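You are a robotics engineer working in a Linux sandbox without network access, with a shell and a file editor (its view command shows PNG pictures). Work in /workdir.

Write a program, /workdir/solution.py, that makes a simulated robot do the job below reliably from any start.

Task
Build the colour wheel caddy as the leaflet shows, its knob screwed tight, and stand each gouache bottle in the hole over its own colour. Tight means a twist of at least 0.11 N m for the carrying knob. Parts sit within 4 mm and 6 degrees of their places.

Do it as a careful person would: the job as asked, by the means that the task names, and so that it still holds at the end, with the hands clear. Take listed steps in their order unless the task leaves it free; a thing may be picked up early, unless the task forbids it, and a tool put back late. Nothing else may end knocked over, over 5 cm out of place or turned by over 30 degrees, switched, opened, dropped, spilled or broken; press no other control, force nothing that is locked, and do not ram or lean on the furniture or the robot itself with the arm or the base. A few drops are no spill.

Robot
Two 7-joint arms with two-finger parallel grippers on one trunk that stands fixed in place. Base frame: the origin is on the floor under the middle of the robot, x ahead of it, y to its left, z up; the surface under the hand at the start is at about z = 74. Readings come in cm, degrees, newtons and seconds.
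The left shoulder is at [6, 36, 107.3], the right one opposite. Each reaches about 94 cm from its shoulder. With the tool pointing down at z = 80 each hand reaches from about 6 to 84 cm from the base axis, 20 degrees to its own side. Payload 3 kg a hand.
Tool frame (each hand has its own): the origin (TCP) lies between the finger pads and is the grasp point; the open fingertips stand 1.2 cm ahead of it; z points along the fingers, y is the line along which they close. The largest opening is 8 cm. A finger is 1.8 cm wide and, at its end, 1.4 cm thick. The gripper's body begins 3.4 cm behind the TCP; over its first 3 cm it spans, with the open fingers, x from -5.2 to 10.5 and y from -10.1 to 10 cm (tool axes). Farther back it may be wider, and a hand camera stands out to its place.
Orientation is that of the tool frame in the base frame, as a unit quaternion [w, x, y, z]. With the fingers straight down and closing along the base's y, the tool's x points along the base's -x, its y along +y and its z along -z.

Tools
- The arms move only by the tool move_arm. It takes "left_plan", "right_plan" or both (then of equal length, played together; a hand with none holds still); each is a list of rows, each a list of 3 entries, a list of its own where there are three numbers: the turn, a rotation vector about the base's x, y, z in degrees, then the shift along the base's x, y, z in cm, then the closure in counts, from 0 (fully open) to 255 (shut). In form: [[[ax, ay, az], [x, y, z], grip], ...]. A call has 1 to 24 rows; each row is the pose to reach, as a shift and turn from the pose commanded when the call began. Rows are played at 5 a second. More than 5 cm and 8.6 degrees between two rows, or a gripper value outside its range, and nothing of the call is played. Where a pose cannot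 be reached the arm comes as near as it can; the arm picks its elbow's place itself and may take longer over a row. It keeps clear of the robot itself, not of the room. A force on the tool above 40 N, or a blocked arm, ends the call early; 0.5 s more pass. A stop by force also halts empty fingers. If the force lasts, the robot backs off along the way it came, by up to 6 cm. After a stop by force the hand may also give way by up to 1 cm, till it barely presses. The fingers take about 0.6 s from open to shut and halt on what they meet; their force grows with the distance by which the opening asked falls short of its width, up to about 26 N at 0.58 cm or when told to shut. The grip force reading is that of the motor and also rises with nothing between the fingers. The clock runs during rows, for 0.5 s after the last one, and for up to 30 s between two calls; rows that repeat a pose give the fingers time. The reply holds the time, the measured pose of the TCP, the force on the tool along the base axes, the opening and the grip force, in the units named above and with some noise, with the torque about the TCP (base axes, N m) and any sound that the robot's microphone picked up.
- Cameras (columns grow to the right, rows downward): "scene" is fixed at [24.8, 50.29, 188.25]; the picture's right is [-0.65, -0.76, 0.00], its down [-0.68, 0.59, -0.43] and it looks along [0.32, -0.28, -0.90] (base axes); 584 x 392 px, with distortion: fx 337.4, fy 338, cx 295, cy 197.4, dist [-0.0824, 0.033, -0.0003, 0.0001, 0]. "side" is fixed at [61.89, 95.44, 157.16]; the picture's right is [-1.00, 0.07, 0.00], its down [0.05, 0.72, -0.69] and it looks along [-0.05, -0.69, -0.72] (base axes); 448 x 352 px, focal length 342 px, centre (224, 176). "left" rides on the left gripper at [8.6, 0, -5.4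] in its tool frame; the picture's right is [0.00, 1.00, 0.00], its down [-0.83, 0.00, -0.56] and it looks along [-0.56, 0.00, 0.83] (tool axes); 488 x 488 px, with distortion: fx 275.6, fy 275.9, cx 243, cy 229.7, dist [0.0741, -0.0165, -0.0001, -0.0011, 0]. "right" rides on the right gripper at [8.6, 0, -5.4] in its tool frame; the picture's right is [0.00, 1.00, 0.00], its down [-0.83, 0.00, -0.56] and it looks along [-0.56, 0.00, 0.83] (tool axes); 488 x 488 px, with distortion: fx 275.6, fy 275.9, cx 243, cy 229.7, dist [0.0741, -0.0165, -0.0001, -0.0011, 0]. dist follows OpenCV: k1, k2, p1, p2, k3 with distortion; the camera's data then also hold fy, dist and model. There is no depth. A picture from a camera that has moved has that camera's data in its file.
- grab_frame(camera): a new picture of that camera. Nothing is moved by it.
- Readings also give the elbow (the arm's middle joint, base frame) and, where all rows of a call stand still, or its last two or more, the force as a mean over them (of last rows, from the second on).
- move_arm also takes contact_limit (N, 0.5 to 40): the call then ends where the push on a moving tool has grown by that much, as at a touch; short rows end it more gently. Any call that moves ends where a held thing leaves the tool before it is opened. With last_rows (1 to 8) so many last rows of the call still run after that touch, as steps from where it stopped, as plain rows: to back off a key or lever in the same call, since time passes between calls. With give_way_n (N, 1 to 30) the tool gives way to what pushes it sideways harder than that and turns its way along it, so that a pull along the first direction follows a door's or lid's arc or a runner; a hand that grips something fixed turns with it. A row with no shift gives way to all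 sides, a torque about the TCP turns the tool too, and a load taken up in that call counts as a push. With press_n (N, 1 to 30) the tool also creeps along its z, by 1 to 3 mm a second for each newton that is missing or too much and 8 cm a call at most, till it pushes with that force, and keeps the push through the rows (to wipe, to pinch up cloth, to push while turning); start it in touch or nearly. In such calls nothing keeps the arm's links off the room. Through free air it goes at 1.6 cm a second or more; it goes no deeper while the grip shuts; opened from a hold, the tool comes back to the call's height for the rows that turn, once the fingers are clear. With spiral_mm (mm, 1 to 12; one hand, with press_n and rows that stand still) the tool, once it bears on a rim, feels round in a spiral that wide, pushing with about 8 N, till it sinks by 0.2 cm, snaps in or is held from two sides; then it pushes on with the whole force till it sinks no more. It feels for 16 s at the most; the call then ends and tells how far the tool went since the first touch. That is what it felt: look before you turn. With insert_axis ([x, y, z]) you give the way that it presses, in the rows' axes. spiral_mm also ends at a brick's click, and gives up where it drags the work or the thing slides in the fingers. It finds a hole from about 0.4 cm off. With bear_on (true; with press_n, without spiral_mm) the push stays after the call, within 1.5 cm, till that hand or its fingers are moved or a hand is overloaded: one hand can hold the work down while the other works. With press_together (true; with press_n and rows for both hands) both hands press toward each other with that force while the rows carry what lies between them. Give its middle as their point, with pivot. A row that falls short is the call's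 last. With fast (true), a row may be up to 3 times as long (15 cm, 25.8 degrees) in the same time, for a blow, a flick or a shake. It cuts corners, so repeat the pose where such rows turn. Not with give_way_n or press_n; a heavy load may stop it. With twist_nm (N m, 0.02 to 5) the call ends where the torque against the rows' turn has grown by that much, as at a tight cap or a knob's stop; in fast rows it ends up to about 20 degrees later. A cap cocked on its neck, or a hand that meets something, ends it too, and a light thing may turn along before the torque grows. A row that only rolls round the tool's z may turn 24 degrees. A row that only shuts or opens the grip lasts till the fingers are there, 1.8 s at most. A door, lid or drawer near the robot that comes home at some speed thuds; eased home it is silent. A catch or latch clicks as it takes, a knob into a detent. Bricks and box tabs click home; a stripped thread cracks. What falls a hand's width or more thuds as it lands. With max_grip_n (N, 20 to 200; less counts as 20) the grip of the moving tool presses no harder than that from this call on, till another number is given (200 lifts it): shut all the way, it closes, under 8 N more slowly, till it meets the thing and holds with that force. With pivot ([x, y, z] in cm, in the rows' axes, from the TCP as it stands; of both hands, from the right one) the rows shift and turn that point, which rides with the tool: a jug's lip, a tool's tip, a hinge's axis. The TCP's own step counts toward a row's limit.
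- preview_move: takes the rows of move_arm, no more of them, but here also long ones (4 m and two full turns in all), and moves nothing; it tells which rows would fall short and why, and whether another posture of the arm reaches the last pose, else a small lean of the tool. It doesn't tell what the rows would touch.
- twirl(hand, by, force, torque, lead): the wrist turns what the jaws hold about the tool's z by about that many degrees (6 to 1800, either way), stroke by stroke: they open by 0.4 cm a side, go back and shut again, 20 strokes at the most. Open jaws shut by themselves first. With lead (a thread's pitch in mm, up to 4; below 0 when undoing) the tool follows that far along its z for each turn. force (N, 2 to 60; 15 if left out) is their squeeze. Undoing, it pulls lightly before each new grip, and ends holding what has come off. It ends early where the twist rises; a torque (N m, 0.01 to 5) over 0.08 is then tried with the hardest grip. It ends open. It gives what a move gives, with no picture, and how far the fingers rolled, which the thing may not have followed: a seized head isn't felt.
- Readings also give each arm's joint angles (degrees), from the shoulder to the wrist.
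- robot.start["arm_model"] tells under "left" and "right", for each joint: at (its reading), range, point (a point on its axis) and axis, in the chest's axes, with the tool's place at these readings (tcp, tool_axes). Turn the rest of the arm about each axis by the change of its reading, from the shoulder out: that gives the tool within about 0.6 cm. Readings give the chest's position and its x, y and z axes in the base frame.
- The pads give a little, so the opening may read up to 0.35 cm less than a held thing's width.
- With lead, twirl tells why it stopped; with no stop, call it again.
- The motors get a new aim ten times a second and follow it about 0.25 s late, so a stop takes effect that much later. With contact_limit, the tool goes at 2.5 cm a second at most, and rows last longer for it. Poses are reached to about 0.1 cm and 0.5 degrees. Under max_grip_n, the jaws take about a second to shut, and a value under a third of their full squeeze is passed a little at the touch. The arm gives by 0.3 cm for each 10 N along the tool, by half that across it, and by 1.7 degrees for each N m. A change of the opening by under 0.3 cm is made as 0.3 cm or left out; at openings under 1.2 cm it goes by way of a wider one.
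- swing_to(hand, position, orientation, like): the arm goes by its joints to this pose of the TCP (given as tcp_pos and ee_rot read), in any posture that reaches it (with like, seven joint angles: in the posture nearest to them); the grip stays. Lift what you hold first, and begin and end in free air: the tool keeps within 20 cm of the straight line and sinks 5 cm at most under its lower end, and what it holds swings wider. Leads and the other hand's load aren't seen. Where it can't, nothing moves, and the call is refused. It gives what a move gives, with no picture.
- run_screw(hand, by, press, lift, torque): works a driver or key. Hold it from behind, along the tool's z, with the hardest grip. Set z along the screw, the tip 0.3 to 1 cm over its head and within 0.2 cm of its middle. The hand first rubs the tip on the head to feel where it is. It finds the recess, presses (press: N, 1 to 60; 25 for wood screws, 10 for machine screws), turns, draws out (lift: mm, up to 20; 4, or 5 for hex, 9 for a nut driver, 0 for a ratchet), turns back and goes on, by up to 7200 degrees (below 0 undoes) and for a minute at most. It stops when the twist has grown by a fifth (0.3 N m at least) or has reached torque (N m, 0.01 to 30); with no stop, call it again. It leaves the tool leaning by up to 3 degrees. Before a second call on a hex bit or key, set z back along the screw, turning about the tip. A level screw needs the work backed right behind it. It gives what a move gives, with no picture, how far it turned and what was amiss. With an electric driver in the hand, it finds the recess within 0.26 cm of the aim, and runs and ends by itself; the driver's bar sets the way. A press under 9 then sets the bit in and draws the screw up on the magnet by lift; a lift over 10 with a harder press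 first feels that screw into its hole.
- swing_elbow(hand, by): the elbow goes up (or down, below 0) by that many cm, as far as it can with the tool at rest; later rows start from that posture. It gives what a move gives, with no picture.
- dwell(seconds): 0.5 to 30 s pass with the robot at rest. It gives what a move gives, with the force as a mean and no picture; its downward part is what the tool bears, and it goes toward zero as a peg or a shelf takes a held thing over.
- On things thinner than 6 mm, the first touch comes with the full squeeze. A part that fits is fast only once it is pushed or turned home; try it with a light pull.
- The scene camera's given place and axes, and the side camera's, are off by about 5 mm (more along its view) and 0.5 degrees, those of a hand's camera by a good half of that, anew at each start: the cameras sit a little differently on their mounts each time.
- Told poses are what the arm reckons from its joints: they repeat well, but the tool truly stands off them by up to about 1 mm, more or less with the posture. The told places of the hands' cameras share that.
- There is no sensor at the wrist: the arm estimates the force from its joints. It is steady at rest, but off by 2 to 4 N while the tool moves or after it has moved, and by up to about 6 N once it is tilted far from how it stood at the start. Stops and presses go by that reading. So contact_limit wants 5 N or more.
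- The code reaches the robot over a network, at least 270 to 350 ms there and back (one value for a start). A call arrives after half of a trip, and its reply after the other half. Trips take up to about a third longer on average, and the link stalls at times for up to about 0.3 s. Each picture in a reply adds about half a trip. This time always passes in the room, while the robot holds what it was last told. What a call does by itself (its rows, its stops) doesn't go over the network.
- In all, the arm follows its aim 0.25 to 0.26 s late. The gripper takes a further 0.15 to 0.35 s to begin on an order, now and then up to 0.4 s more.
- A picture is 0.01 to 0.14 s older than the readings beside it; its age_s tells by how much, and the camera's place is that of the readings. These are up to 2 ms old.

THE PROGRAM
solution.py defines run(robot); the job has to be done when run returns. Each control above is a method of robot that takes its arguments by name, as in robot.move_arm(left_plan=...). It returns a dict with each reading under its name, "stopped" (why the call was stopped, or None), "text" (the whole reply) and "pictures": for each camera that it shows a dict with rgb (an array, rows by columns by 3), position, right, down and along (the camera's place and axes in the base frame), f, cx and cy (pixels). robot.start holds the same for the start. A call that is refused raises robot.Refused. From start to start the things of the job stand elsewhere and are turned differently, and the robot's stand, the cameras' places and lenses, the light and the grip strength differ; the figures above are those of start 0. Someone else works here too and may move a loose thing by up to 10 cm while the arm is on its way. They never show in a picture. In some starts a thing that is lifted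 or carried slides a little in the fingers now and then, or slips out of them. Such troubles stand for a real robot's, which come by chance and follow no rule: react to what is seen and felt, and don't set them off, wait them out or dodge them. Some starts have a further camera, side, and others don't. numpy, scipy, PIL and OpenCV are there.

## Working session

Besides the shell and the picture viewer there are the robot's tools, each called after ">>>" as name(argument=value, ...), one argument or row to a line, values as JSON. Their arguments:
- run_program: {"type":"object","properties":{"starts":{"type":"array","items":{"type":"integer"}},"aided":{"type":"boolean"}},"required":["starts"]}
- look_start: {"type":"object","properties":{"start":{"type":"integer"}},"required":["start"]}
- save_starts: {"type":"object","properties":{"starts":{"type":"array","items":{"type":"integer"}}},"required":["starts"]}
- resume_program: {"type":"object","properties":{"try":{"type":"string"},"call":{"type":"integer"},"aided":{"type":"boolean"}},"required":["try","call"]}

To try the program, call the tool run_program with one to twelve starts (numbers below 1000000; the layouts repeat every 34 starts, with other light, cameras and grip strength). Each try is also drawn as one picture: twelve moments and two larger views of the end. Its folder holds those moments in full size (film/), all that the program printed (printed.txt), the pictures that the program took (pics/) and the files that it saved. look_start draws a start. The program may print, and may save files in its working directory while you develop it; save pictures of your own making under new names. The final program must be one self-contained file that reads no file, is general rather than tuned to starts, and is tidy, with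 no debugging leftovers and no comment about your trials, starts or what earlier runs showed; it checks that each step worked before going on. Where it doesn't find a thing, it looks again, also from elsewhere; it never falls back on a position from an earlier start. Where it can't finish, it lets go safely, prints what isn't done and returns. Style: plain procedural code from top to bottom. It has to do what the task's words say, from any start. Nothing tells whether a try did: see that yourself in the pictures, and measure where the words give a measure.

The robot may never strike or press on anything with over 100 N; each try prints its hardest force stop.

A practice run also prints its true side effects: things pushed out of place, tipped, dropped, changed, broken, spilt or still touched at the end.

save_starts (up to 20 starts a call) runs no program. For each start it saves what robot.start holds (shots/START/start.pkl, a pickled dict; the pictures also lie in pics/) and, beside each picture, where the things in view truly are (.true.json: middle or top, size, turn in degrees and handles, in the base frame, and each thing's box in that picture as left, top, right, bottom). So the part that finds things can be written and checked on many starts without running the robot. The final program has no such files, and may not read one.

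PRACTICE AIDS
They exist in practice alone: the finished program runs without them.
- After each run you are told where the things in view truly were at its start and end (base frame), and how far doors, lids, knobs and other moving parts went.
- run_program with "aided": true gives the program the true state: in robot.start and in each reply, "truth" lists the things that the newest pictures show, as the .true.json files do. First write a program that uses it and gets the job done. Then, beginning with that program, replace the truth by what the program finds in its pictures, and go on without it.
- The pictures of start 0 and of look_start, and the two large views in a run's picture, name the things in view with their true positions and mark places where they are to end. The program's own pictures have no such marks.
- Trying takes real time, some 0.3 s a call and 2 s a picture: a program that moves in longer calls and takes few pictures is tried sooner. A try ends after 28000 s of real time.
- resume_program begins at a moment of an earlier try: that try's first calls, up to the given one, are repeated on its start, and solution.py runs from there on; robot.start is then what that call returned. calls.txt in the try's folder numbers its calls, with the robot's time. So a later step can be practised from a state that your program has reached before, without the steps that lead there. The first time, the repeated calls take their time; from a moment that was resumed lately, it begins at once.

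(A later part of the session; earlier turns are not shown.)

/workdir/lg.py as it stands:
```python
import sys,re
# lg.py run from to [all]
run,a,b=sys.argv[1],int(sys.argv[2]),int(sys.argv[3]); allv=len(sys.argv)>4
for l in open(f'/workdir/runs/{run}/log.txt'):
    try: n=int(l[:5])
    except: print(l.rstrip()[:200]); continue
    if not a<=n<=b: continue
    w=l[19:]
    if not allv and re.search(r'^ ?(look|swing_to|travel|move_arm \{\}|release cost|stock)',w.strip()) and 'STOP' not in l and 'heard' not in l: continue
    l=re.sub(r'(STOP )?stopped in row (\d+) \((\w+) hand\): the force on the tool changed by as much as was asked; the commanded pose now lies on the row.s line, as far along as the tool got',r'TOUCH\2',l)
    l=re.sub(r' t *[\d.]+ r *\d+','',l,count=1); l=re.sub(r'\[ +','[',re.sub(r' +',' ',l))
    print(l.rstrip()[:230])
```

```bash
cd /workdir && ls runs/033_start96 | head -50; cat runs/033_start96/printed.txt | tail -20; python3 lg.py 033_start96 270 9999 | cut -c1-220 | tail -60
```

```text
c_0000.pkl
c_0084.pkl
c_0113.pkl
c_0128.pkl
c_0143.pkl
c_0152.pkl
c_0195.pkl
c_0207.pkl
c_0223.pkl
c_0258.pkl
c_0288.pkl
c_0295.pkl
c_0311.pkl
c_0326.pkl
c_0359.pkl
c_0397.pkl
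c_0443.pkl
c_0477.pkl
c_0515.pkl
c_0561.pkl
c_0595.pkl
c_0633.pkl
calls.txt
d_inspect_0152.pkl
d_inspect_0229.pkl
d_recover_0143.pkl
d_recover_0223.pkl
d_recover_0326.pkl
d_survey_0084.pkl
film
film.png
log.txt
pics
printed.txt
solution.py
Not done: plate, knob, green, yellow, orange, red, pink, purple, blue, teal, the knob's tightening
built 4 calls 680 real 1475
 477 follow bottle blue [82.26 -10.15 79.34] moved [-0. -0.01 -0.01] tilt 0.0 score 0.82 TRUE[blue e[0.06 -0.05 0.04] tilt 0.0/0]
 477 follow bottle green [61.83 -50.41 75.33] moved [-0.01 -0.01 -0.02] tilt 89.6 score 0.74 TRUE[green e[0.13 -0.11 -0.07] tilt 89.6/90]
 477 follow bottle pink [64.95 -50.61 76.02] moved [0.01 -0.01 -0. ] tilt 80.8 score 0.68 TRUE[pink e[0.05 -0.01 -0.08] tilt 80.8/81]
 477 follow knob None [50.48 -29.14 75.93] moved [0.01 0.01 -0.01] tilt 80.7 score 0.83 TRUE[carrying e[0.08 -0.04 -0.07] tilt 80.7/80]
 477 seated? plate [0.04 0.03 0.09] tilt 1.0 score 0.24 1780 TRUE[guide e[-7.89 -15.86 4.84] tilt 1.0/8]
 477 CHECKPOINT ['pillar 4']
 515 follow bottle orange [69.4 -24.21 79.35] moved [-0.03 -0.01 0.03] tilt 0.0 score 0.80 TRUE[orange e[0. -0.01 0.05] tilt 0.0/0]
 515 follow bottle teal [61.24 -18.59 79.36] moved [-0.02 0. 0.03] tilt 0.0 score 0.79 TRUE[teal e[0.04 -0.09 0.06] tilt 0.0/0]
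 515 follow bottle red [64.97 -37.49 79.35] moved [-0.02 -0. 0.01] tilt 0.0 score 0.81 TRUE[red e[0.07 -0.09 0.05] tilt 0.0/0]
 515 follow bottle yellow [72.57 -35.22 79.36] moved [-0.04 -0.01 0.03] tilt 0.0 score 0.80 TRUE[yellow e[0.07 -0.02 0.06] tilt 0.0/0]
 515 follow bottle purple [80.98 -34.44 79.39] moved [-0.03 -0.02 0.06] tilt 0.0 score 0.80 TRUE[purple e[0.08 -0.04 0.09] tilt 0.0/0]
 515 follow bottle blue [82.23 -10.13 79.37] moved [-0.03 0.02 0.03] tilt 0.0 score 0.79 TRUE[blue e[0.03 -0.03 0.07] tilt 0.0/0]
 515 follow bottle green [61.81 -50.37 75.41] moved [-0.02 0.04 0.06] tilt 90.1 score 0.72 TRUE[green e[0.11 -0.07 0.01] tilt 90.1/90]
 515 follow bottle pink [64.94 -50.6 76.05] moved [-0.01 0.01 0.03] tilt 81.5 score 0.74 TRUE[pink e[0.04 -0. -0.05] tilt 81.5/81]
 515 follow knob None [50.46 -29.14 75.95] moved [-0.01 -0.01 0.02] tilt 80.5 score 0.78 TRUE[carrying e[0.06 -0.04 -0.05] tilt 80.5/80]
 515 seated? plate [-0. 0. 0.] tilt 1.2 score 0.23 1252 TRUE[guide e[-7.92 -15.9 4.76] tilt 1.2/8]
 515 CHECKPOINT ['pillar 4']
 561 follow bottle orange [69.41 -24.21 79.33] moved [0.01 0. -0.02] tilt 0.0 score 0.84 TRUE[orange e[0.01 -0.01 0.03] tilt 0.0/0]
 561 follow bottle teal [61.24 -18.59 79.37] moved [-0. -0. 0.01] tilt 0.0 score 0.81 TRUE[teal e[0.04 -0.09 0.07] tilt 0.0/0]
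 561 follow bottle red [64.98 -37.49 79.33] moved [0.01 0. -0.03] tilt 0.0 score 0.80 TRUE[red e[0.08 -0.09 0.03] tilt 0.0/0]
 561 follow bottle yellow [72.59 -35.21 79.35] moved [0.01 0.02 -0.01] tilt 0.0 score 0.83 TRUE[yellow e[0.09 -0.01 0.05] tilt 0.0/0]
 561 follow bottle purple [80.97 -34.43 79.37] moved [-0. 0.01 -0.03] tilt 0.0 score 0.82 TRUE[purple e[0.07 -0.03 0.07] tilt 0.0/0]
 561 follow bottle blue [82.25 -10.13 79.35] moved [0.02 -0. -0.02] tilt 0.0 score 0.82 TRUE[blue e[0.05 -0.03 0.05] tilt 0.0/0]
 561 follow bottle green [61.84 -50.4 75.31] moved [0.03 -0.03 -0.04] tilt 89.4 score 0.72 TRUE[green e[0.14 -0.1 -0.09] tilt 89.4/90]
 561 follow bottle pink [64.93 -50.6 76.02] moved [-0. -0. -0.03] tilt 81.1 score 0.71 TRUE[pink e[0.03 -0. -0.08] tilt 81.1/81]
 561 follow knob None [50.46 -29.14 75.95] moved [-0. 0. -0.01] tilt 80.5 score 0.78 TRUE[carrying e[0.06 -0.04 -0.05] tilt 80.5/80]
 561 seated? plate [0.06 0.02 0. ] tilt 0.8 score 0.24 1617 TRUE[guide e[-7.86 -15.87 4.76] tilt 0.8/8]
 561 CHECKPOINT ['pillar 4']
 595 follow bottle orange [69.42 -24.21 79.34] moved [0. 0. 0.01] tilt 0.0 score 0.81 TRUE[orange e[0.02 -0.01 0.04] tilt 0.0/0]
 595 follow bottle teal [61.27 -18.59 79.32] moved [0.02 0. -0.04] tilt 0.0 score 0.77 TRUE[teal e[0.07 -0.09 0.02] tilt 0.0/0]
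 595 follow bottle red [64.98 -37.5 79.34] moved [-0. -0.01 0.01] tilt 0.0 score 0.78 TRUE[red e[0.08 -0.1 0.04] tilt 0.0/0]
 595 follow bottle yellow [72.6 -35.22 79.33] moved [0.02 -0.02 -0.03] tilt 0.0 score 0.80 TRUE[yellow e[0.1 -0.02 0.03] tilt 0.0/0]
 595 follow bottle purple [80.99 -34.43 79.34] moved [0.02 -0. -0.03] tilt 0.0 score 0.81 TRUE[purple e[0.09 -0.03 0.04] tilt 0.0/0]
 595 follow bottle blue [82.24 -10.15 79.35] moved [-0.01 -0.02 0.01] tilt 0.0 score 0.82 TRUE[blue e[0.04 -0.05 0.05] tilt 0.0/0]
 595 follow bottle green [61.82 -50.39 75.35] moved [-0.02 0.01 -0. ] tilt 90.0 score 0.75 TRUE[green e[0.12 -0.09 -0.05] tilt 90.0/90]
 595 follow bottle pink [64.93 -50.63 76.05] moved [-0.01 -0.03 0.03] tilt 80.2 score 0.68 TRUE[pink e[0.03 -0.03 -0.05] tilt 80.2/81]
 595 follow knob None [50.47 -29.15 75.94] moved [0.01 -0. -0.01] tilt 80.9 score 0.81 TRUE[carrying e[0.07 -0.05 -0.06] tilt 80.9/80]
 595 seated? plate [-0.07 0.08 0.9 ] tilt 1.1 score 0.26 1915 TRUE[guide e[-8. -15.82 5.66] tilt 1.1/8]
 595 CHECKPOINT ['pillar 4']
 633 follow bottle orange [69.42 -24.22 79.33] moved [0. -0.01 -0.01] tilt 0.0 score 0.81 TRUE[orange e[0.02 -0.02 0.03] tilt 0.0/0]
 633 follow bottle teal [61.26 -18.59 79.35] moved [-0.01 -0. 0.03] tilt 0.0 score 0.79 TRUE[teal e[0.06 -0.09 0.05] tilt 0.0/0]
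 633 follow bottle red [64.98 -37.49 79.35] moved [0. 0. 0.01] tilt 0.0 score 0.82 TRUE[red e[0.08 -0.09 0.05] tilt 0.0/0]
 633 follow bottle yellow [72.58 -35.22 79.36] moved [-0.02 0. 0.03] tilt 0.0 score 0.80 TRUE[yellow e[0.08 -0.02 0.06] tilt 0.0/0]
 633 follow bottle purple [80.98 -34.43 79.39] moved [-0.01 -0. 0.05] tilt 0.0 score 0.80 TRUE[purple e[0.08 -0.03 0.09] tilt 0.0/0]
 633 follow bottle blue [82.25 -10.14 79.35] moved [0.01 0.01 -0.01] tilt 0.0 score 0.80 TRUE[blue e[0.05 -0.04 0.05] tilt 0.0/0]
 633 follow bottle green [61.79 -50.35 75.44] moved [-0.03 0.04 0.09] tilt 90.6 score 0.75 TRUE[green e[0.09 -0.05 0.04] tilt 90.6/90]
 633 follow bottle pink [64.95 -50.6 76.04] moved [0.02 0.03 -0. ] tilt 81.6 score 0.73 TRUE[pink e[0.05 0. -0.06] tilt 81.6/81]
 633 follow knob None [50.46 -29.14 75.97] moved [-0.01 0.01 0.03] tilt 80.5 score 0.77 TRUE[carrying e[0.06 -0.04 -0.03] tilt 80.5/80]
 633 seated? plate [-0.03 0.06 -0.02] tilt 0.6 score 0.22 1265 TRUE[guide e[-7.95 -15.84 4.73] tilt 0.6/8]
 633 CHECKPOINT ['pillar 4']
 679 follow bottle orange [69.42 -24.21 79.32] moved [0. 0.01 -0.02] tilt 0.0 score 0.85 TRUE[orange e[0.02 -0.01 0.02] tilt 0.0/0]
 679 follow bottle teal [61.24 -18.59 79.35] moved [-0.02 0. 0. ] tilt 0.0 score 0.80 TRUE[teal e[0.04 -0.09 0.05] tilt 0.0/0]
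 679 follow bottle red [64.98 -37.49 79.32] moved [0. 0.01 -0.02] tilt 0.0 score 0.80 TRUE[red e[0.08 -0.09 0.02] tilt 0.0/0]
 679 follow bottle yellow [72.6 -35.21 79.35] moved [0.02 0.01 -0.01] tilt 0.0 score 0.83 TRUE[yellow e[0.1 -0.01 0.05] tilt 0.0/0]
 679 follow bottle purple [80.98 -34.43 79.35] moved [0.01 0.01 -0.04] tilt 0.0 score 0.82 TRUE[purple e[0.08 -0.03 0.05] tilt 0.0/0]
 679 follow bottle blue [82.25 -10.13 79.33] moved [-0.01 0.01 -0.01] tilt 0.0 score 0.83 TRUE[blue e[0.05 -0.03 0.03] tilt 0.0/0]
 679 follow bottle green [61.85 -50.4 75.32] moved [0.06 -0.05 -0.03] tilt 89.5 score 0.71 TRUE[green e[0.15 -0.1 -0.08] tilt 89.5/90]
 679 follow bottle pink [64.94 -50.61 76.03] moved [-0.01 -0.01 -0.01] tilt 80.9 score 0.70 TRUE[pink e[0.04 -0.01 -0.07] tilt 80.9/81]
 679 follow knob None [50.47 -29.14 75.96] moved [0.01 -0. -0.02] tilt 80.7 score 0.78 TRUE[carrying e[0.07 -0.04 -0.04] tilt 80.7/80]
 679 seated? plate [0.02 -0.01 0.04] tilt 1.5 score 0.24 1648 TRUE[guide e[-7.91 -15.9 4.79] tilt 1.5/8]
```

```bash
cd /workdir && cat src/g_run.py
```

```text
# ---------------------------------------------------------------- the job

def inspect(thing):
    """Look closely at a thing that lies or is in doubt; false if it is not there."""
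    views = look_at(middle(thing), 3, height=22)
    dump("inspect", (views, thing))  #D
    if views and not (follow(thing, views) and (thing["kind"] != "pillar" or thing["score"] > 0.45)):
        if thing["kind"] == "pillar":
            state["no pillar"].append(middle(thing))
        forget(thing)
        take_stock(views)
        return False
    for other in state["loose"]:
        if other is not thing and norm(middle(other) - middle(thing)) < 12 and len(in_sight(other, views)) > 1:
            follow(other, views)
    if thing["kind"] == "bottle":
        beside = on_grid(state["cloth"], point_on(thing, 7 * UP) + polar(3.5, np.arange(8) * 45.0)).max() > state["desk"] + 1
        thing["covered"] = beside or mean_likeness(side_colours(thing, views, others(thing), 5.5, 7), thing["paint"]) < 0.6
    thing["inspected"] = True
    return True


def on_base(thing):
    return norm(flat(middle(thing) - state["base"]["c"])) < BASE_APOTHEM


def blockers(thing, planner):
    """The fewest things that have to go before a planner finds a plan for a thing; pillars come out again for what lies between them."""
    free = PILLARS * bool(on_base(thing) and "plate" not in state["built"])
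    near = [t for t in others(thing) if t["kind"] in RIMS and ("slot" not in t or t["slot"] in free) and norm(middle(t) - middle(thing)) < 32]
    near.sort(key=lambda t: ("slot" not in t, -norm(middle(t) - middle(thing))))
    if not planner(thing, near):
        return []
    for other in list(near):
        fewer = [t for t in near if t is not other]
        if fewer and planner(thing, fewer):
            near = fewer
    return near


def cut_off():
    """The bottles that the filled caddy would make much harder to reach."""
    def ease(thing, things):
        return min(hold_costs(hand, levelled(thing), holds_on(thing), things, 8).min() for hand in HANDS)

    filled = [state["base"]] + [seat(slot) for slot in SLOTS]
    near = [t for t in loose("bottle") if not t.get("moves") and norm(t["c"] - state["base"]["c"]) < 35]
    return [t for t in near if ease(t, filled) > ease(t, caddy()) + 2.5]


def choices(*groups):
    """Things with a planner to try on each: the wanted ones, those in their way, rolling, and last the awkward grips."""
    for wanted in groups:
        easy = [(thing, partial(plan_for, slots=slots, limit=AWKWARD)) for thing, slots in wanted]
        yield from easy
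        for thing, planner in easy:
            for other in blockers(thing, planner):
                yield other, partial(plan_for, limit=AWKWARD)
        yield from ((thing, rolling_plan) for thing, _ in wanted if thing.get("rolls", 0) < 2)
        for thing, slots in wanted:
            for planner in (partial(plan_for, slots=slots), rolling_plan):
                yield thing, planner
                for other in blockers(thing, planner):
                    yield other, plan_for
                    yield from ((t, plan_for) for t in blockers(other, plan_for))
                    yield other, rolling_plan


def advance(slots):
    """Make one move, or take one look, that brings one of the slots nearer to being filled."""
    kind = kind_of(slots[0])
    things = sorted(loose(kind), key=lambda t: (
        len(t.get("tried", ())) // 2, not on_base(t), not t.get("moves"), is_upright(t) == (kind == "pillar"), t["score"] < 0.6))
    wanted = [(t, [t["paint"]] if kind == "bottle" else slots) for t in things if kind != "bottle" or t["paint"] in slots]
    early = cut_off() if kind == "knob" else [t for t in things if kind == "pillar" and on_base(t)]
    for thing, planner in choices([(t, slots * (kind == "pillar" and len(early) == 1)) for t in early], wanted):
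        if not thing.get("inspected") and (not is_upright(thing) or thing["score"] < 0.6) and not inspect(thing):
            return
        plan = planner(thing)
        if plan:
            return carry_out(thing, plan) if "goal" in plan else roll_aside(thing, plan)
    for thing in loose(kind) * (kind == "pillar"):
        state["no pillar"].append(middle(thing))
        forget(thing)
    if not lacking(kind):
        raise RuntimeError(f"there is no way to bring the {kind} to its place")
    search()


def carry_out(thing, plan):
    hand, goal = plan["hand"], plan["goal"]
    note("PLAN", thing["kind"], thing.get("paint"), middle(thing), "tilt %.0f" % tilt(thing), hand, plan["hold"], "cost %.1f" % plan["cost"], goal.get("slot"), goal["c"], tilt(goal).round())  #D
    if "slot" in thing:
        state["built"].remove(thing.pop("slot"))
        state["loose"].append(thing)
    state["doubt"] = middle(thing)
    take(thing, plan)
    state["doubt"] = None
    lift(hand)
    check_hold(hand)
    if "slot" in goal:
        put_in(hand, goal["slot"])
    else:
        set_down(hand, goal)


def recover():
    """After a mishap: free the hand, then see anew how the caddy and the things around the mishap are."""
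    hand = max(HANDS, key=lambda h: norm(pose(h)[0] - park_place(h)))
    if is_held(hand):
        put_aside(hand)
    place = pose(hand)[0] if state["doubt"] is None else state["doubt"]
    state["held"], state["doubt"] = None, None
    views = look_at(flat(place) + state["desk"] * UP, 4, height=31)
    views += check_caddy()
    take_stock(views, dropped=True)
    dump("recover", views)  #D


def build():
    """Work through the leaflet's steps, going back to any part that turns out not to sit."""
    mishaps, ready, troubled, checked = 0, False, False, 0
    ready = bool(RESUME)  #D
    for _ in range(90):
        if checkpoint(state["built"][-1:]):  #D
            return  #D
        done = next((k for k, step in enumerate(STEPS) if not set(step) <= set(state["built"])), len(STEPS))
        try:
            if not ready:
                set_up()
                ready = True
            elif troubled:
                recover()
                troubled = False
            elif done > 2 and not state["tight"]:
                tighten()
            elif done in (0, 3, 4) and state["carries"] < 4 and norm(easier_place() - state["base"]["c"]) > 1.5:
                carry_caddy(easier_place())
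            elif done == len(STEPS) and norm(state.get("caddy home", state["base"]["c"]) - state["base"]["c"]) > 3.2:
                carry_caddy(state["caddy home"])
            elif done in (1, len(STEPS)) and checked != done:
                check_caddy()
                checked = done
            elif done == len(STEPS):
                return
            else:
                checked = min(checked, done)
                advance([slot for slot in STEPS[done] if slot not in state["built"]])
        except (RuntimeError, state["robot"].Refused) as mishap:
            note("MISHAP", mishap, "at call", DBG["n"], loud=1)  #D
            print("Mishap:", mishap)  #F
            mishaps, troubled = mishaps + (1 if ready else 8), ready
        if mishaps > MISHAP_LIMIT or state["surveys"] > 8:
            return


def finish():
    """Let go of anything that is still held, and take both hands clear."""
    for hand in sorted(HANDS, key=lambda h: -norm(pose(h)[0] - park_place(h))):
        try:
            if is_held(hand) and state["held"]["hand"] == hand:
                lower_and_let_go(hand)
            park(hand)
        except (RuntimeError, state["robot"].Refused) as mishap:
            print("Mishap:", mishap)


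def run(robot):
    state.update(robot=robot, reading=robot.start, held=None, doubt=None, built=[], tight=False, surveys=0, carries=0,
                 cloth=np.zeros(GRID.shape[:2], np.float32), grip={h: 0 for h in HANDS})
    state["no pillar"] = []
    state["tints"] = {}  #D
    if resume(robot):  #D
        return build(), finish(), report()  #D
    state.update(arms=robot.start["arm_model"], chest=np.array(robot.start["chest position"]))
    build()
    finish()
    missing = [slot for slot in SLOTS if slot not in state["built"]]
    missing += ["the knob's tightening"] * (not state["tight"])
    print("Not done: " + ", ".join(missing) if missing else "The caddy is built and filled.")
    report()  #D
```

```bash
cd /workdir && python3 lg.py 033_start96 280 400 | grep -v "follow bottle" | cut -c1-220 | head -60
```

```text
 280 move_arm {'contact_limit': 8} r [67.57, -7.46, 81.4] F [0.0, 0.2, 0.3] w 1.39
 281 move_arm {'contact_limit': 6} r [67.6, -7.39, 80.22] F [-0.5, 0.8, -0.2] w 1.39 TOUCH15
 282 move_arm {'contact_limit': 6} r [67.62, -7.41, 80.21] F [0.1, 0.5, -0.3] w 1.39 TOUCH5
 282 feel [0. 0. 0.] at [0.01 0.04 -0.05] tool [0.04 -0.01] [0.1, 0.5, -0.3]
 288 base [0. 0.01 0. ] 0.00 score 0.89 325 TRUE[colour e[0.06 0.04 -0. ] tilt 0.0/0]
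 288 seated? pillar 4 [0.03 -0.02 0.01] tilt 0.1 score 0.86 100 TRUE[spacer e[0.04 -0.03 0.02] tilt 0.1/0]
 288 CHECKPOINT ['pillar 4']
 295 base [0.01 -0.03 0. ] -0.03 score 0.95 708 TRUE[colour e[0.08 0.01 0. ] tilt 0.0/0]
 295 seated? pillar 2 [0. 0.01 -0.02] tilt 0.6 score 0.85 156 TRUE[spacer e[0.03 -0.03 -0.01] tilt 0.6/0]
 295 seated? pillar 1 [0.03 -0.02 -0.02] tilt 0.6 score 0.85 152 TRUE[spacer e[0.06 -0.07 -0. ] tilt 0.6/0]
 295 seated? pillar 3 [-0. 0.01 -0.01] tilt 0.3 score 0.83 155 TRUE[spacer e[0.03 -0.03 -0. ] tilt 0.3/180]
 295 seated? pillar 4 [0.04 -0.01 -0.01] tilt 0.3 score 0.81 152 TRUE[spacer e[0.06 -0.06 -0. ] tilt 0.3/0]
 295 CHECKPOINT ['pillar 4']
 295 PLAN plate None [76.69 24.91 74.9 ] tilt 0 left ((1.25, 0, 0, 1.6), (180)) cost 1.6 plate [65.48 -4.89 81.07] 0.0
 300 follow plate None [76.68 24.99 74.96] moved [-0. 0.07 0.06] tilt 0.1 score 0.98 TRUE[guide e[0.08 -0.02 -0.04] tilt 0.1/0]
 302 follow plate None [76.68 24.98 74.97] moved [-0.01 -0.01 0.01] tilt 0.1 score 0.95 TRUE[guide e[0.07 -0.02 -0.03] tilt 0.1/0]
 303 move_arm {'contact_limit': 9} l [76.61, 24.97, 76.24] F [0.2, -0.4, 0.9] w 4.69
 304 at grip [-0. -0. -0.01] 0.93 TRUE[guide e[0.07 -0.03 -0.04] tilt 0.1/0] tcp err [-0.06 -0.01 0.04]
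 309 hold plate same 0.97 TRUE[guide e[0. 0.02 0.05] tilt 0.1/0]
 311 swing_to {'hand': 'left'} l [71.28, 5.59, 89.45] F [-0.9, -5.1, -0.4] w 0.0 STOP stopped (left hand): the held thing left the tool; the commanded pose is now the measured one {'heard': 'thud'}
 311 MISHAP the left arm's swing was stopped (stopped (left hand): the held thing left the tool; the commanded pose is now the measured one) at call 311
 311 CHECKPOINT ['pillar 4']
 326 base [-0. -0. -0.01] -0.05 score 0.92 723 TRUE[colour e[0.08 0. -0. ] tilt 0.0/0]
 326 seated? pillar 2 [-0. 0.01 0.01] tilt 0.5 score 0.82 152 TRUE[spacer e[0.03 -0.04 0.01] tilt 0.5/0]
 326 seated? pillar 1 [0.02 -0.03 0.02] tilt 0.5 score 0.82 150 TRUE[spacer e[0.05 -0.08 0.03] tilt 0.5/0]
 326 seated? pillar 3 [-0.01 0.02 0.01] tilt 0.3 score 0.80 156 TRUE[spacer e[0.02 -0.03 0.01] tilt 0.3/180]
 326 seated? pillar 4 [0.02 0. 0.01] tilt 0.4 score 0.84 155 TRUE[spacer e[0.05 -0.05 0.01] tilt 0.4/0]
 326 seated? plate [0.01 -0.09 0.01] tilt 1.7 score 0.21 1489 TRUE[guide e[-7.93 -15.98 4.76] tilt 1.7/8]
 326 CHECKPOINT ['pillar 4']
 359 follow knob None [50.47 -29.13 75.93] moved [-0.51 -0.09 0.06] tilt 80.6 score 0.83 TRUE[carrying e[0.07 -0.03 -0.07] tilt 80.6/80]
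 359 seated? plate [0.02 0.03 0.1 ] tilt 0.8 score 0.24 1798 TRUE[guide e[-7.91 -15.87 4.85] tilt 0.8/8]
 359 CHECKPOINT ['pillar 4']
 397 follow knob None [50.47 -29.15 75.94] moved [0. -0.02 0.01] tilt 80.6 score 0.77 TRUE[carrying e[0.07 -0.05 -0.06] tilt 80.6/80]
 397 seated? plate [-0.02 -0. -0.04] tilt 0.6 score 0.22 1280 TRUE[guide e[-7.94 -15.9 4.71] tilt 0.6/8]
 397 CHECKPOINT ['pillar 4']
```

```bash
cd /workdir && cat src/e_stock.py
```

```text
# ---------------------------------------------------------------- what is where

def kind_of(slot):
    return "bottle" if slot in HUE else slot.split()[0]


def seat(slot):
    """The place of a part in the caddy."""
    if slot in HUE:
        local = polar(BOTTLE_RING, 45 * list(HUE).index(slot)) - POCKET_DEPTH * UP
    elif slot in PILLARS:
        local = polar(PIN_RING, 45 + 90 * PILLARS.index(slot)) - PEG * UP
    else:
        local = (PILLAR_BODY + PLATE_THICK + BOSS * (slot == "knob")) * UP
    return make(kind_of(slot), point_on(state["base"], local), state["base"]["R"], slot=slot, score=0.8)


def caddy():
    return [state["base"]] + [seat(slot) for slot in state["built"]] if state["base"] else []


def others(*things):
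    return [t for t in all_things() if not any(t is u or t.get("slot", 0) == u.get("slot", 1) for u in things)]


def loose(kind):
    return [t for t in state["loose"] if t["kind"] == kind]


def lacking(kind):
    return sum(kind_of(slot) == kind for slot in SLOTS if slot not in state["built"]) - len(loose(kind))


def forget(thing):
    state["loose"] = [t for t in state["loose"] if t is not thing]


def is_there(thing, views, rest):
    """Whether the views bear out a fitted thing."""
    if thing["kind"] == "bottle" and tilt(thing) > 30:
        paint = max(mean_likeness(side_colours(thing, views, rest, *band), thing["paint"]) for band in ((0.3, 0.9), (4.6, 6.8)))
        return thing["score"] > 0.33 and paint > (0.12 if thing["score"] > 0.52 else 0.4)
    if thing["kind"] == "pillar":
        floats = tilt(thing) < 3 and thing["c"][2] > support(middle(thing)) + 0.9
        return thing["score"] > 0.36 and not floats and solid_distance(middle(thing)[None], solids_of(rest))[0] > 0.3
    return thing["score"] > 0.42


def in_sight(thing, views):
    ends = point_on(thing, [[0, 0, 0.3], [0, 0, length(thing["kind"]) / 2], [0, 0, length(thing["kind"])]])
    solids = solids_of(others(thing))
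    return [v for v in views if sees(v, ends, solids).sum() > 1 and norm(camera(v)[0] - ends[1]) < 48]


def support(points):
    """The height of the ground, or of the top of what is built, under some points."""
    top = (seat("plate") if "plate" in state["built"] else state["base"])["c"]
    return np.where((norm(flat(points - top)) < BASE_APOTHEM) & (points[..., 2] > top[2] - 1), top[2], ground(points))


def laid_flat(thing):
    """A pillar or bottle that seems to lie on a level top, put exactly there."""
    centre, radius = middle(thing), state["scale"] * max(r for _, _, r in STACK[thing["kind"]])
    if thing["kind"] == "knob" or abs(tilt(thing) - 90) > 3 or abs(centre[2] - support(centre) - radius) > 0.25:
        return thing
    R = turn_onto(thing["R"][:, 2], flat(thing["R"][:, 2]))
    return dict(thing, c=flat(centre) + (support(centre) + radius) * UP + R @ (thing["c"] - centre), R=R @ thing["R"])


def follow(thing, views, slack=0.6):
    """Bring a loose thing's pose up to date; false if it is no longer there."""
    rest = others(thing)
    again = refine(thing, views, rest, slack)
    again = polish(again, views, rest) if len(views) > 2 or thing["kind"] == "bottle" and tilt(thing) < 8 else again
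    if not is_there(again, views, rest) and tilt(thing) > 30:
        across = unit(np.cross(thing["R"][:, 2], UP))
        seeds = [dict(thing, c=thing["c"] + k * across) for k in (-2.4, -1.2, 1.2, 2.4)]
        again = max((refine(seed, views, rest, 0.9) for seed in seeds), key=lambda t: t["score"])
    note("follow", thing["kind"], thing.get("paint"), middle(again), "moved", middle(again) - middle(thing), "tilt %.1f score %.2f" % (tilt(again), again["score"]), truth_error(again))  #D
    if is_there(again, views, rest):
        thing.update(laid_flat(again))
    return is_there(again, views, rest)


def name_bottles():
    """Give each loose bottle one of the paints that are still to be placed; green and teal tell how far all hues are off."""
    bottles, paints = loose("bottle"), [p for p in HUE if p not in state["built"]]
    for bottle in bottles:
        state["tints"].update({p: wrap(bottle["hue"] - HUE[p]) for p in ("green", "teal") if abs(wrap(bottle["hue"] - HUE[p])) < 15})
    tint = 0.4 * sum(state["tints"].values())
    misfit = np.array([[wrap(b["hue"] - tint - HUE[p]) ** 2 for p in paints] for b in bottles]).reshape(len(bottles), len(paints))
    named = {i: paints[k] for i, k in zip(*linear_sum_assignment(np.minimum(misfit, 30 ** 2))) if misfit[i, k] < 20 ** 2}
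    for i, bottle in enumerate(bottles):
        bottle["paint"] = named.get(i)
        if i not in named:
            forget(bottle)


def add_bottles(bottles, views):
    for bottle in bottles:
        state["loose"].append(dict(bottle, hue=bottle_hue(bottle, views, all_things())))
    name_bottles()


def unseen_paints():
    return set(HUE) - {bottle["paint"] for bottle in loose("bottle")} - set(state["built"])


def caddy_floor():
    """The top of what is built, as a floor that a dropped part may lie on."""
    floor = support(GRID + 200 * UP)
    return np.where(floor > ground(GRID), floor, np.inf)


def find_lacking(views, floors):
    for floor in floors:
        if lacking("plate"):
            state["loose"] += find_plate(views, all_things(), floor)
        if lacking("bottle"):
            add_bottles(find_standing_bottles(views, all_things(), floor), views)
        for paint in sorted(HUE, key=lambda p: p not in unseen_paints()):
            if any(abs(wrap(HUE[p] - HUE[paint])) < 40 for p in unseen_paints()):
                add_bottles(find_lying_bottle(views, all_things(), floor, paint), views)
        if lacking("knob"):
            state["loose"] += find_knob(views, all_things(), floor)
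    if lacking("pillar"):
        found = sorted((p for floor in floors for p in find_pillars(views, all_things(), floor)), key=lambda p: -p["score"])
        note("pillar scores", [(middle(p)[:2].round(), round(tilt(p)), round(p["score"], 2)) for p in found[:7]])  #D
        found = [p for p in found if p["score"] > 0.48 - 0.04 * state["surveys"] and is_there(p, views, all_things())
                 and all(norm(middle(p) - place) > 1 for place in state["no pillar"])]
        state["loose"] += found[:lacking("pillar")]


def take_stock(views, dropped=False):
    """Check the known loose things against the views, and search the views for those that lack."""
    for thing in list(state["loose"]):
        if len(in_sight(thing, views)) > 1 and not follow(thing, views):
            forget(thing)
    if dropped and views:
        find_in_seats(views)
    if views:
        find_lacking(views, [desk_floor()] + [caddy_floor()] * dropped)
    for thing in state["loose"]:  #D
        note("stock", thing["kind"], thing.get("paint"), "%.0f" % (thing.get("hue") or 0), middle(thing), "tilt %.0f score %.2f" % (tilt(thing), thing["score"]), truth_error(thing))  #D


def sweep(hand, places, yaw, pitch):
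    """Pictures from those of some places over the desk that the hand can get to."""
    R = tool_axes(yaw, pitch)
    P = np.array([[x, y, state["desk"] + 29] for x, y in places], float)
    views, fine = [], np.isfinite(pose_costs(hand, P, np.tile(R, (len(P), 1, 1)), 8, all_things()))
    make_way_for(hand)
    widen(hand)
    for place in P[fine]:
        travel(hand, place, R)
        views.append(look(hand))
    return views


def survey(turned=0):
    """Pictures of the whole desk, taken along the board; each round looks from other places."""
    board, views = state["board"], []
    shift = (0, 7, -6)[turned % 3]
    for hand in HANDS:
        columns = [c for c in np.arange(-52, 53, 17) + shift if (point_on(board, [0, c, 0])[1] > 2) == (hand == "left")]
        rows = [(v + shift / 2, u) for k, u in enumerate(columns) for v in (-27, -9, 8)[::1 - 2 * (k % 2)]]
        places = [(board["c"] + board["R"] @ [v, u, 0])[:2] for v, u in rows]
        if places:
            views += sweep(hand, places, (0, -25, 25)[turned % 3] * SIDE[hand], 5)
    return views


def set_up():
    """Find the base and the furniture, calibrate both hand cameras and take stock of the parts."""
    state.update(base=None, leaflet=None, loose=[], tints={}, desk=DESK_HEIGHT, scale=0.97, eye={h: np.zeros(6) for h in HANDS},
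                 calibrated={h: False for h in HANDS}, white={h: np.array([215.0, 195, 170]) for h in HANDS})
    views = sweep("left", [(46, 42), (66, 42), (66, 18), (48, 10)], 0, 10)
    views += sweep("right", [(48, -10), (66, -6), (66, -30), (46, -30)], 0, 10)
    base = find_base(views)
    if not base:
        views += sweep("right", [(58, -18), (56, 4)], 25, 0) + sweep("left", [(56, 30), (58, 6)], -25, 0)
        base = find_base(views)
    if not base:
        raise RuntimeError("the base was not found")
    for hand in HANDS:
        state["base"] = base
        own = [v for v in views if v["hand"] == hand] + look_at(base["c"], 5, [hand], 26)
        base = calibrate(hand, own, base, hand == HANDS[0])
        note("calibrated", hand, base["c"], "score %.2f" % base["score"], state["eye"][hand], state["scale"], truth_error(base))  #D
        if base["score"] < 0.7:
            raise RuntimeError("the base could not be measured")
    state["base"], state["desk"] = base, base["c"][2] - BASE_THICK * state["scale"] - BOARD_THICK
    find_furniture(views)
    views += survey()
    find_furniture(views)
    take_stock(views)
    find_cloth(views, all_things())
    dump("survey", views)  #D
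    while state["surveys"] < 2 and any(lacking(kind_of(slot)) for slot in SLOTS):
        state["surveys"] += 1
        views += survey(state["surveys"])
        take_stock(views)


def search():
    """Look all over the desk, from new places each time, for a thing that has gone missing."""
    state["surveys"] += 1
    take_stock(survey(state["surveys"]), dropped=True)


def measure_caddy(views, carried=()):
    """Bring the poses of the base and of the plate on it up to date; false if they are not where they were."""
    base, reaches = state["base"], (12, 8, 5, 3, 2, 2)
    if "plate" in state["built"]:
        plate = seat("plate")
        found = fit(plate, views, [0.5, 0.5, 0.15], [0, 0, 4], reaches, solids_of(others(plate) + list(carried)))
        note("plate", found["c"] - plate["c"], "%.2f" % wrap(heading(found["R"][:, 0]) - heading(plate["R"][:, 0])), "score %.2f" % found["score"], found["seen"])  #D
        if found["score"] < 0.55:
            return False
        seed = dict(base, c=base["c"] + found["c"] - plate["c"], R=found["R"])
        base = fit(seed, views, [0.1, 0.1, 0.03], [0, 0, 1], (4, 3, 2), solids_of(all_things()[1:] + list(carried)))
        base, state["plate"] = base if base["score"] > 0.6 else dict(seed, score=1), found
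    else:
        base = fit(base, views, [0.5, 0.5, 0.15], [0, 0, 4], reaches, solids_of(all_things()[1:] + list(carried)))
    note("base", base["c"] - state["base"]["c"], "%.2f" % wrap(heading(base["R"][:, 0]) - heading(state["base"]["R"][:, 0])), "score %.2f" % base["score"], base["seen"], truth_error(base))  #D
    if base["score"] > 0.6:
        state["base"] = base
    return base["score"] > 0.6


def fit_at_seat(slot, views):
    part = seat(slot)
    twist, solids = [3, 3, 3 * (slot == "plate")], solids_of(others(part))
    home = fit(part, views, [0.2, 0.2, 0.1], twist, (5, 3, 2, 2), solids)
    found = best_fit([dict(part, c=part["c"] + rise * UP) for rise in (0, 0.8, 1.6)], views, [0.2, 0.2, 0.4], twist, (7, 5, 3, 2, 2), solids)
    found = home if home["score"] > 0.9 * found["score"] else found
    note("seated?", slot, middle(found) - middle(part), "tilt %.1f score %.2f" % (tilt(found), found["score"]), found["seen"], truth_error(found))  #D
    return make(part["kind"], found["c"], found["R"], score=found["score"], seen=found["seen"])


def sits(thing, slot):
    off = middle(thing) - middle(seat(slot))
    return norm(flat(off)) < 0.36 and abs(off[2]) < (1.2 if slot == "knob" else 0.36) and tilt(thing) < 5


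def check_seat(slot, views):
    """Whether the views show a part at its place; if not, it counts as loose again."""
    found = fit_at_seat(slot, views)
    if found["seen"] < 30 or found["score"] > 0.4 and sits(found, slot):
        return True
    note("NOT SEATED", slot)  #D
    dump("unseated", views)  #D
    state["built"].remove(slot)
    if found["score"] > 0.5:
        state["loose"].append(dict(found, hue=HUE.get(slot)))
        name_bottles()
    return False


def find_in_seats(views):
    """Look for a dropped part in the caddy's open seats; one that fell home counts as built."""
    slots = next((step for step in STEPS[:3] if not set(step) <= set(state["built"])), HUE)
    for slot in [s for s in slots if s not in state["built"]]:
        found = fit_at_seat(slot, views)
        if not lacking(kind_of(slot)) or found["score"] < 0.55 or found["seen"] < 60:
            continue
        if slot in HUE:
            found["hue"] = bottle_hue(found, views, all_things())
        state["loose"].append(found)
        name_bottles()
        if slot != "knob" and found.get("paint", slot) == slot and sits(found, slot):
            forget(found)
            state["built"].append(slot)


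def check_caddy():
    """Look the caddy over: find it again if it was moved, and check the parts that show."""
    views = look_at(state["base"]["c"] + 3 * UP, 3, height=29)
    if not measure_caddy(views):
        views += look_at(state["base"]["c"], 4, height=36)
        state["base"] = find_base(views) or state["base"]
        if not measure_caddy(views) and "plate" in state["built"]:
            check_seat("plate", views)
        if not measure_caddy(views):
            raise RuntimeError("the caddy was not found again")
    fixed = PILLARS * ("plate" in state["built"]) + ("plate", "knob") * state["tight"]
    for slot in [s for s in state["built"] if s not in fixed]:
        check_seat(slot, views)
    return views
```

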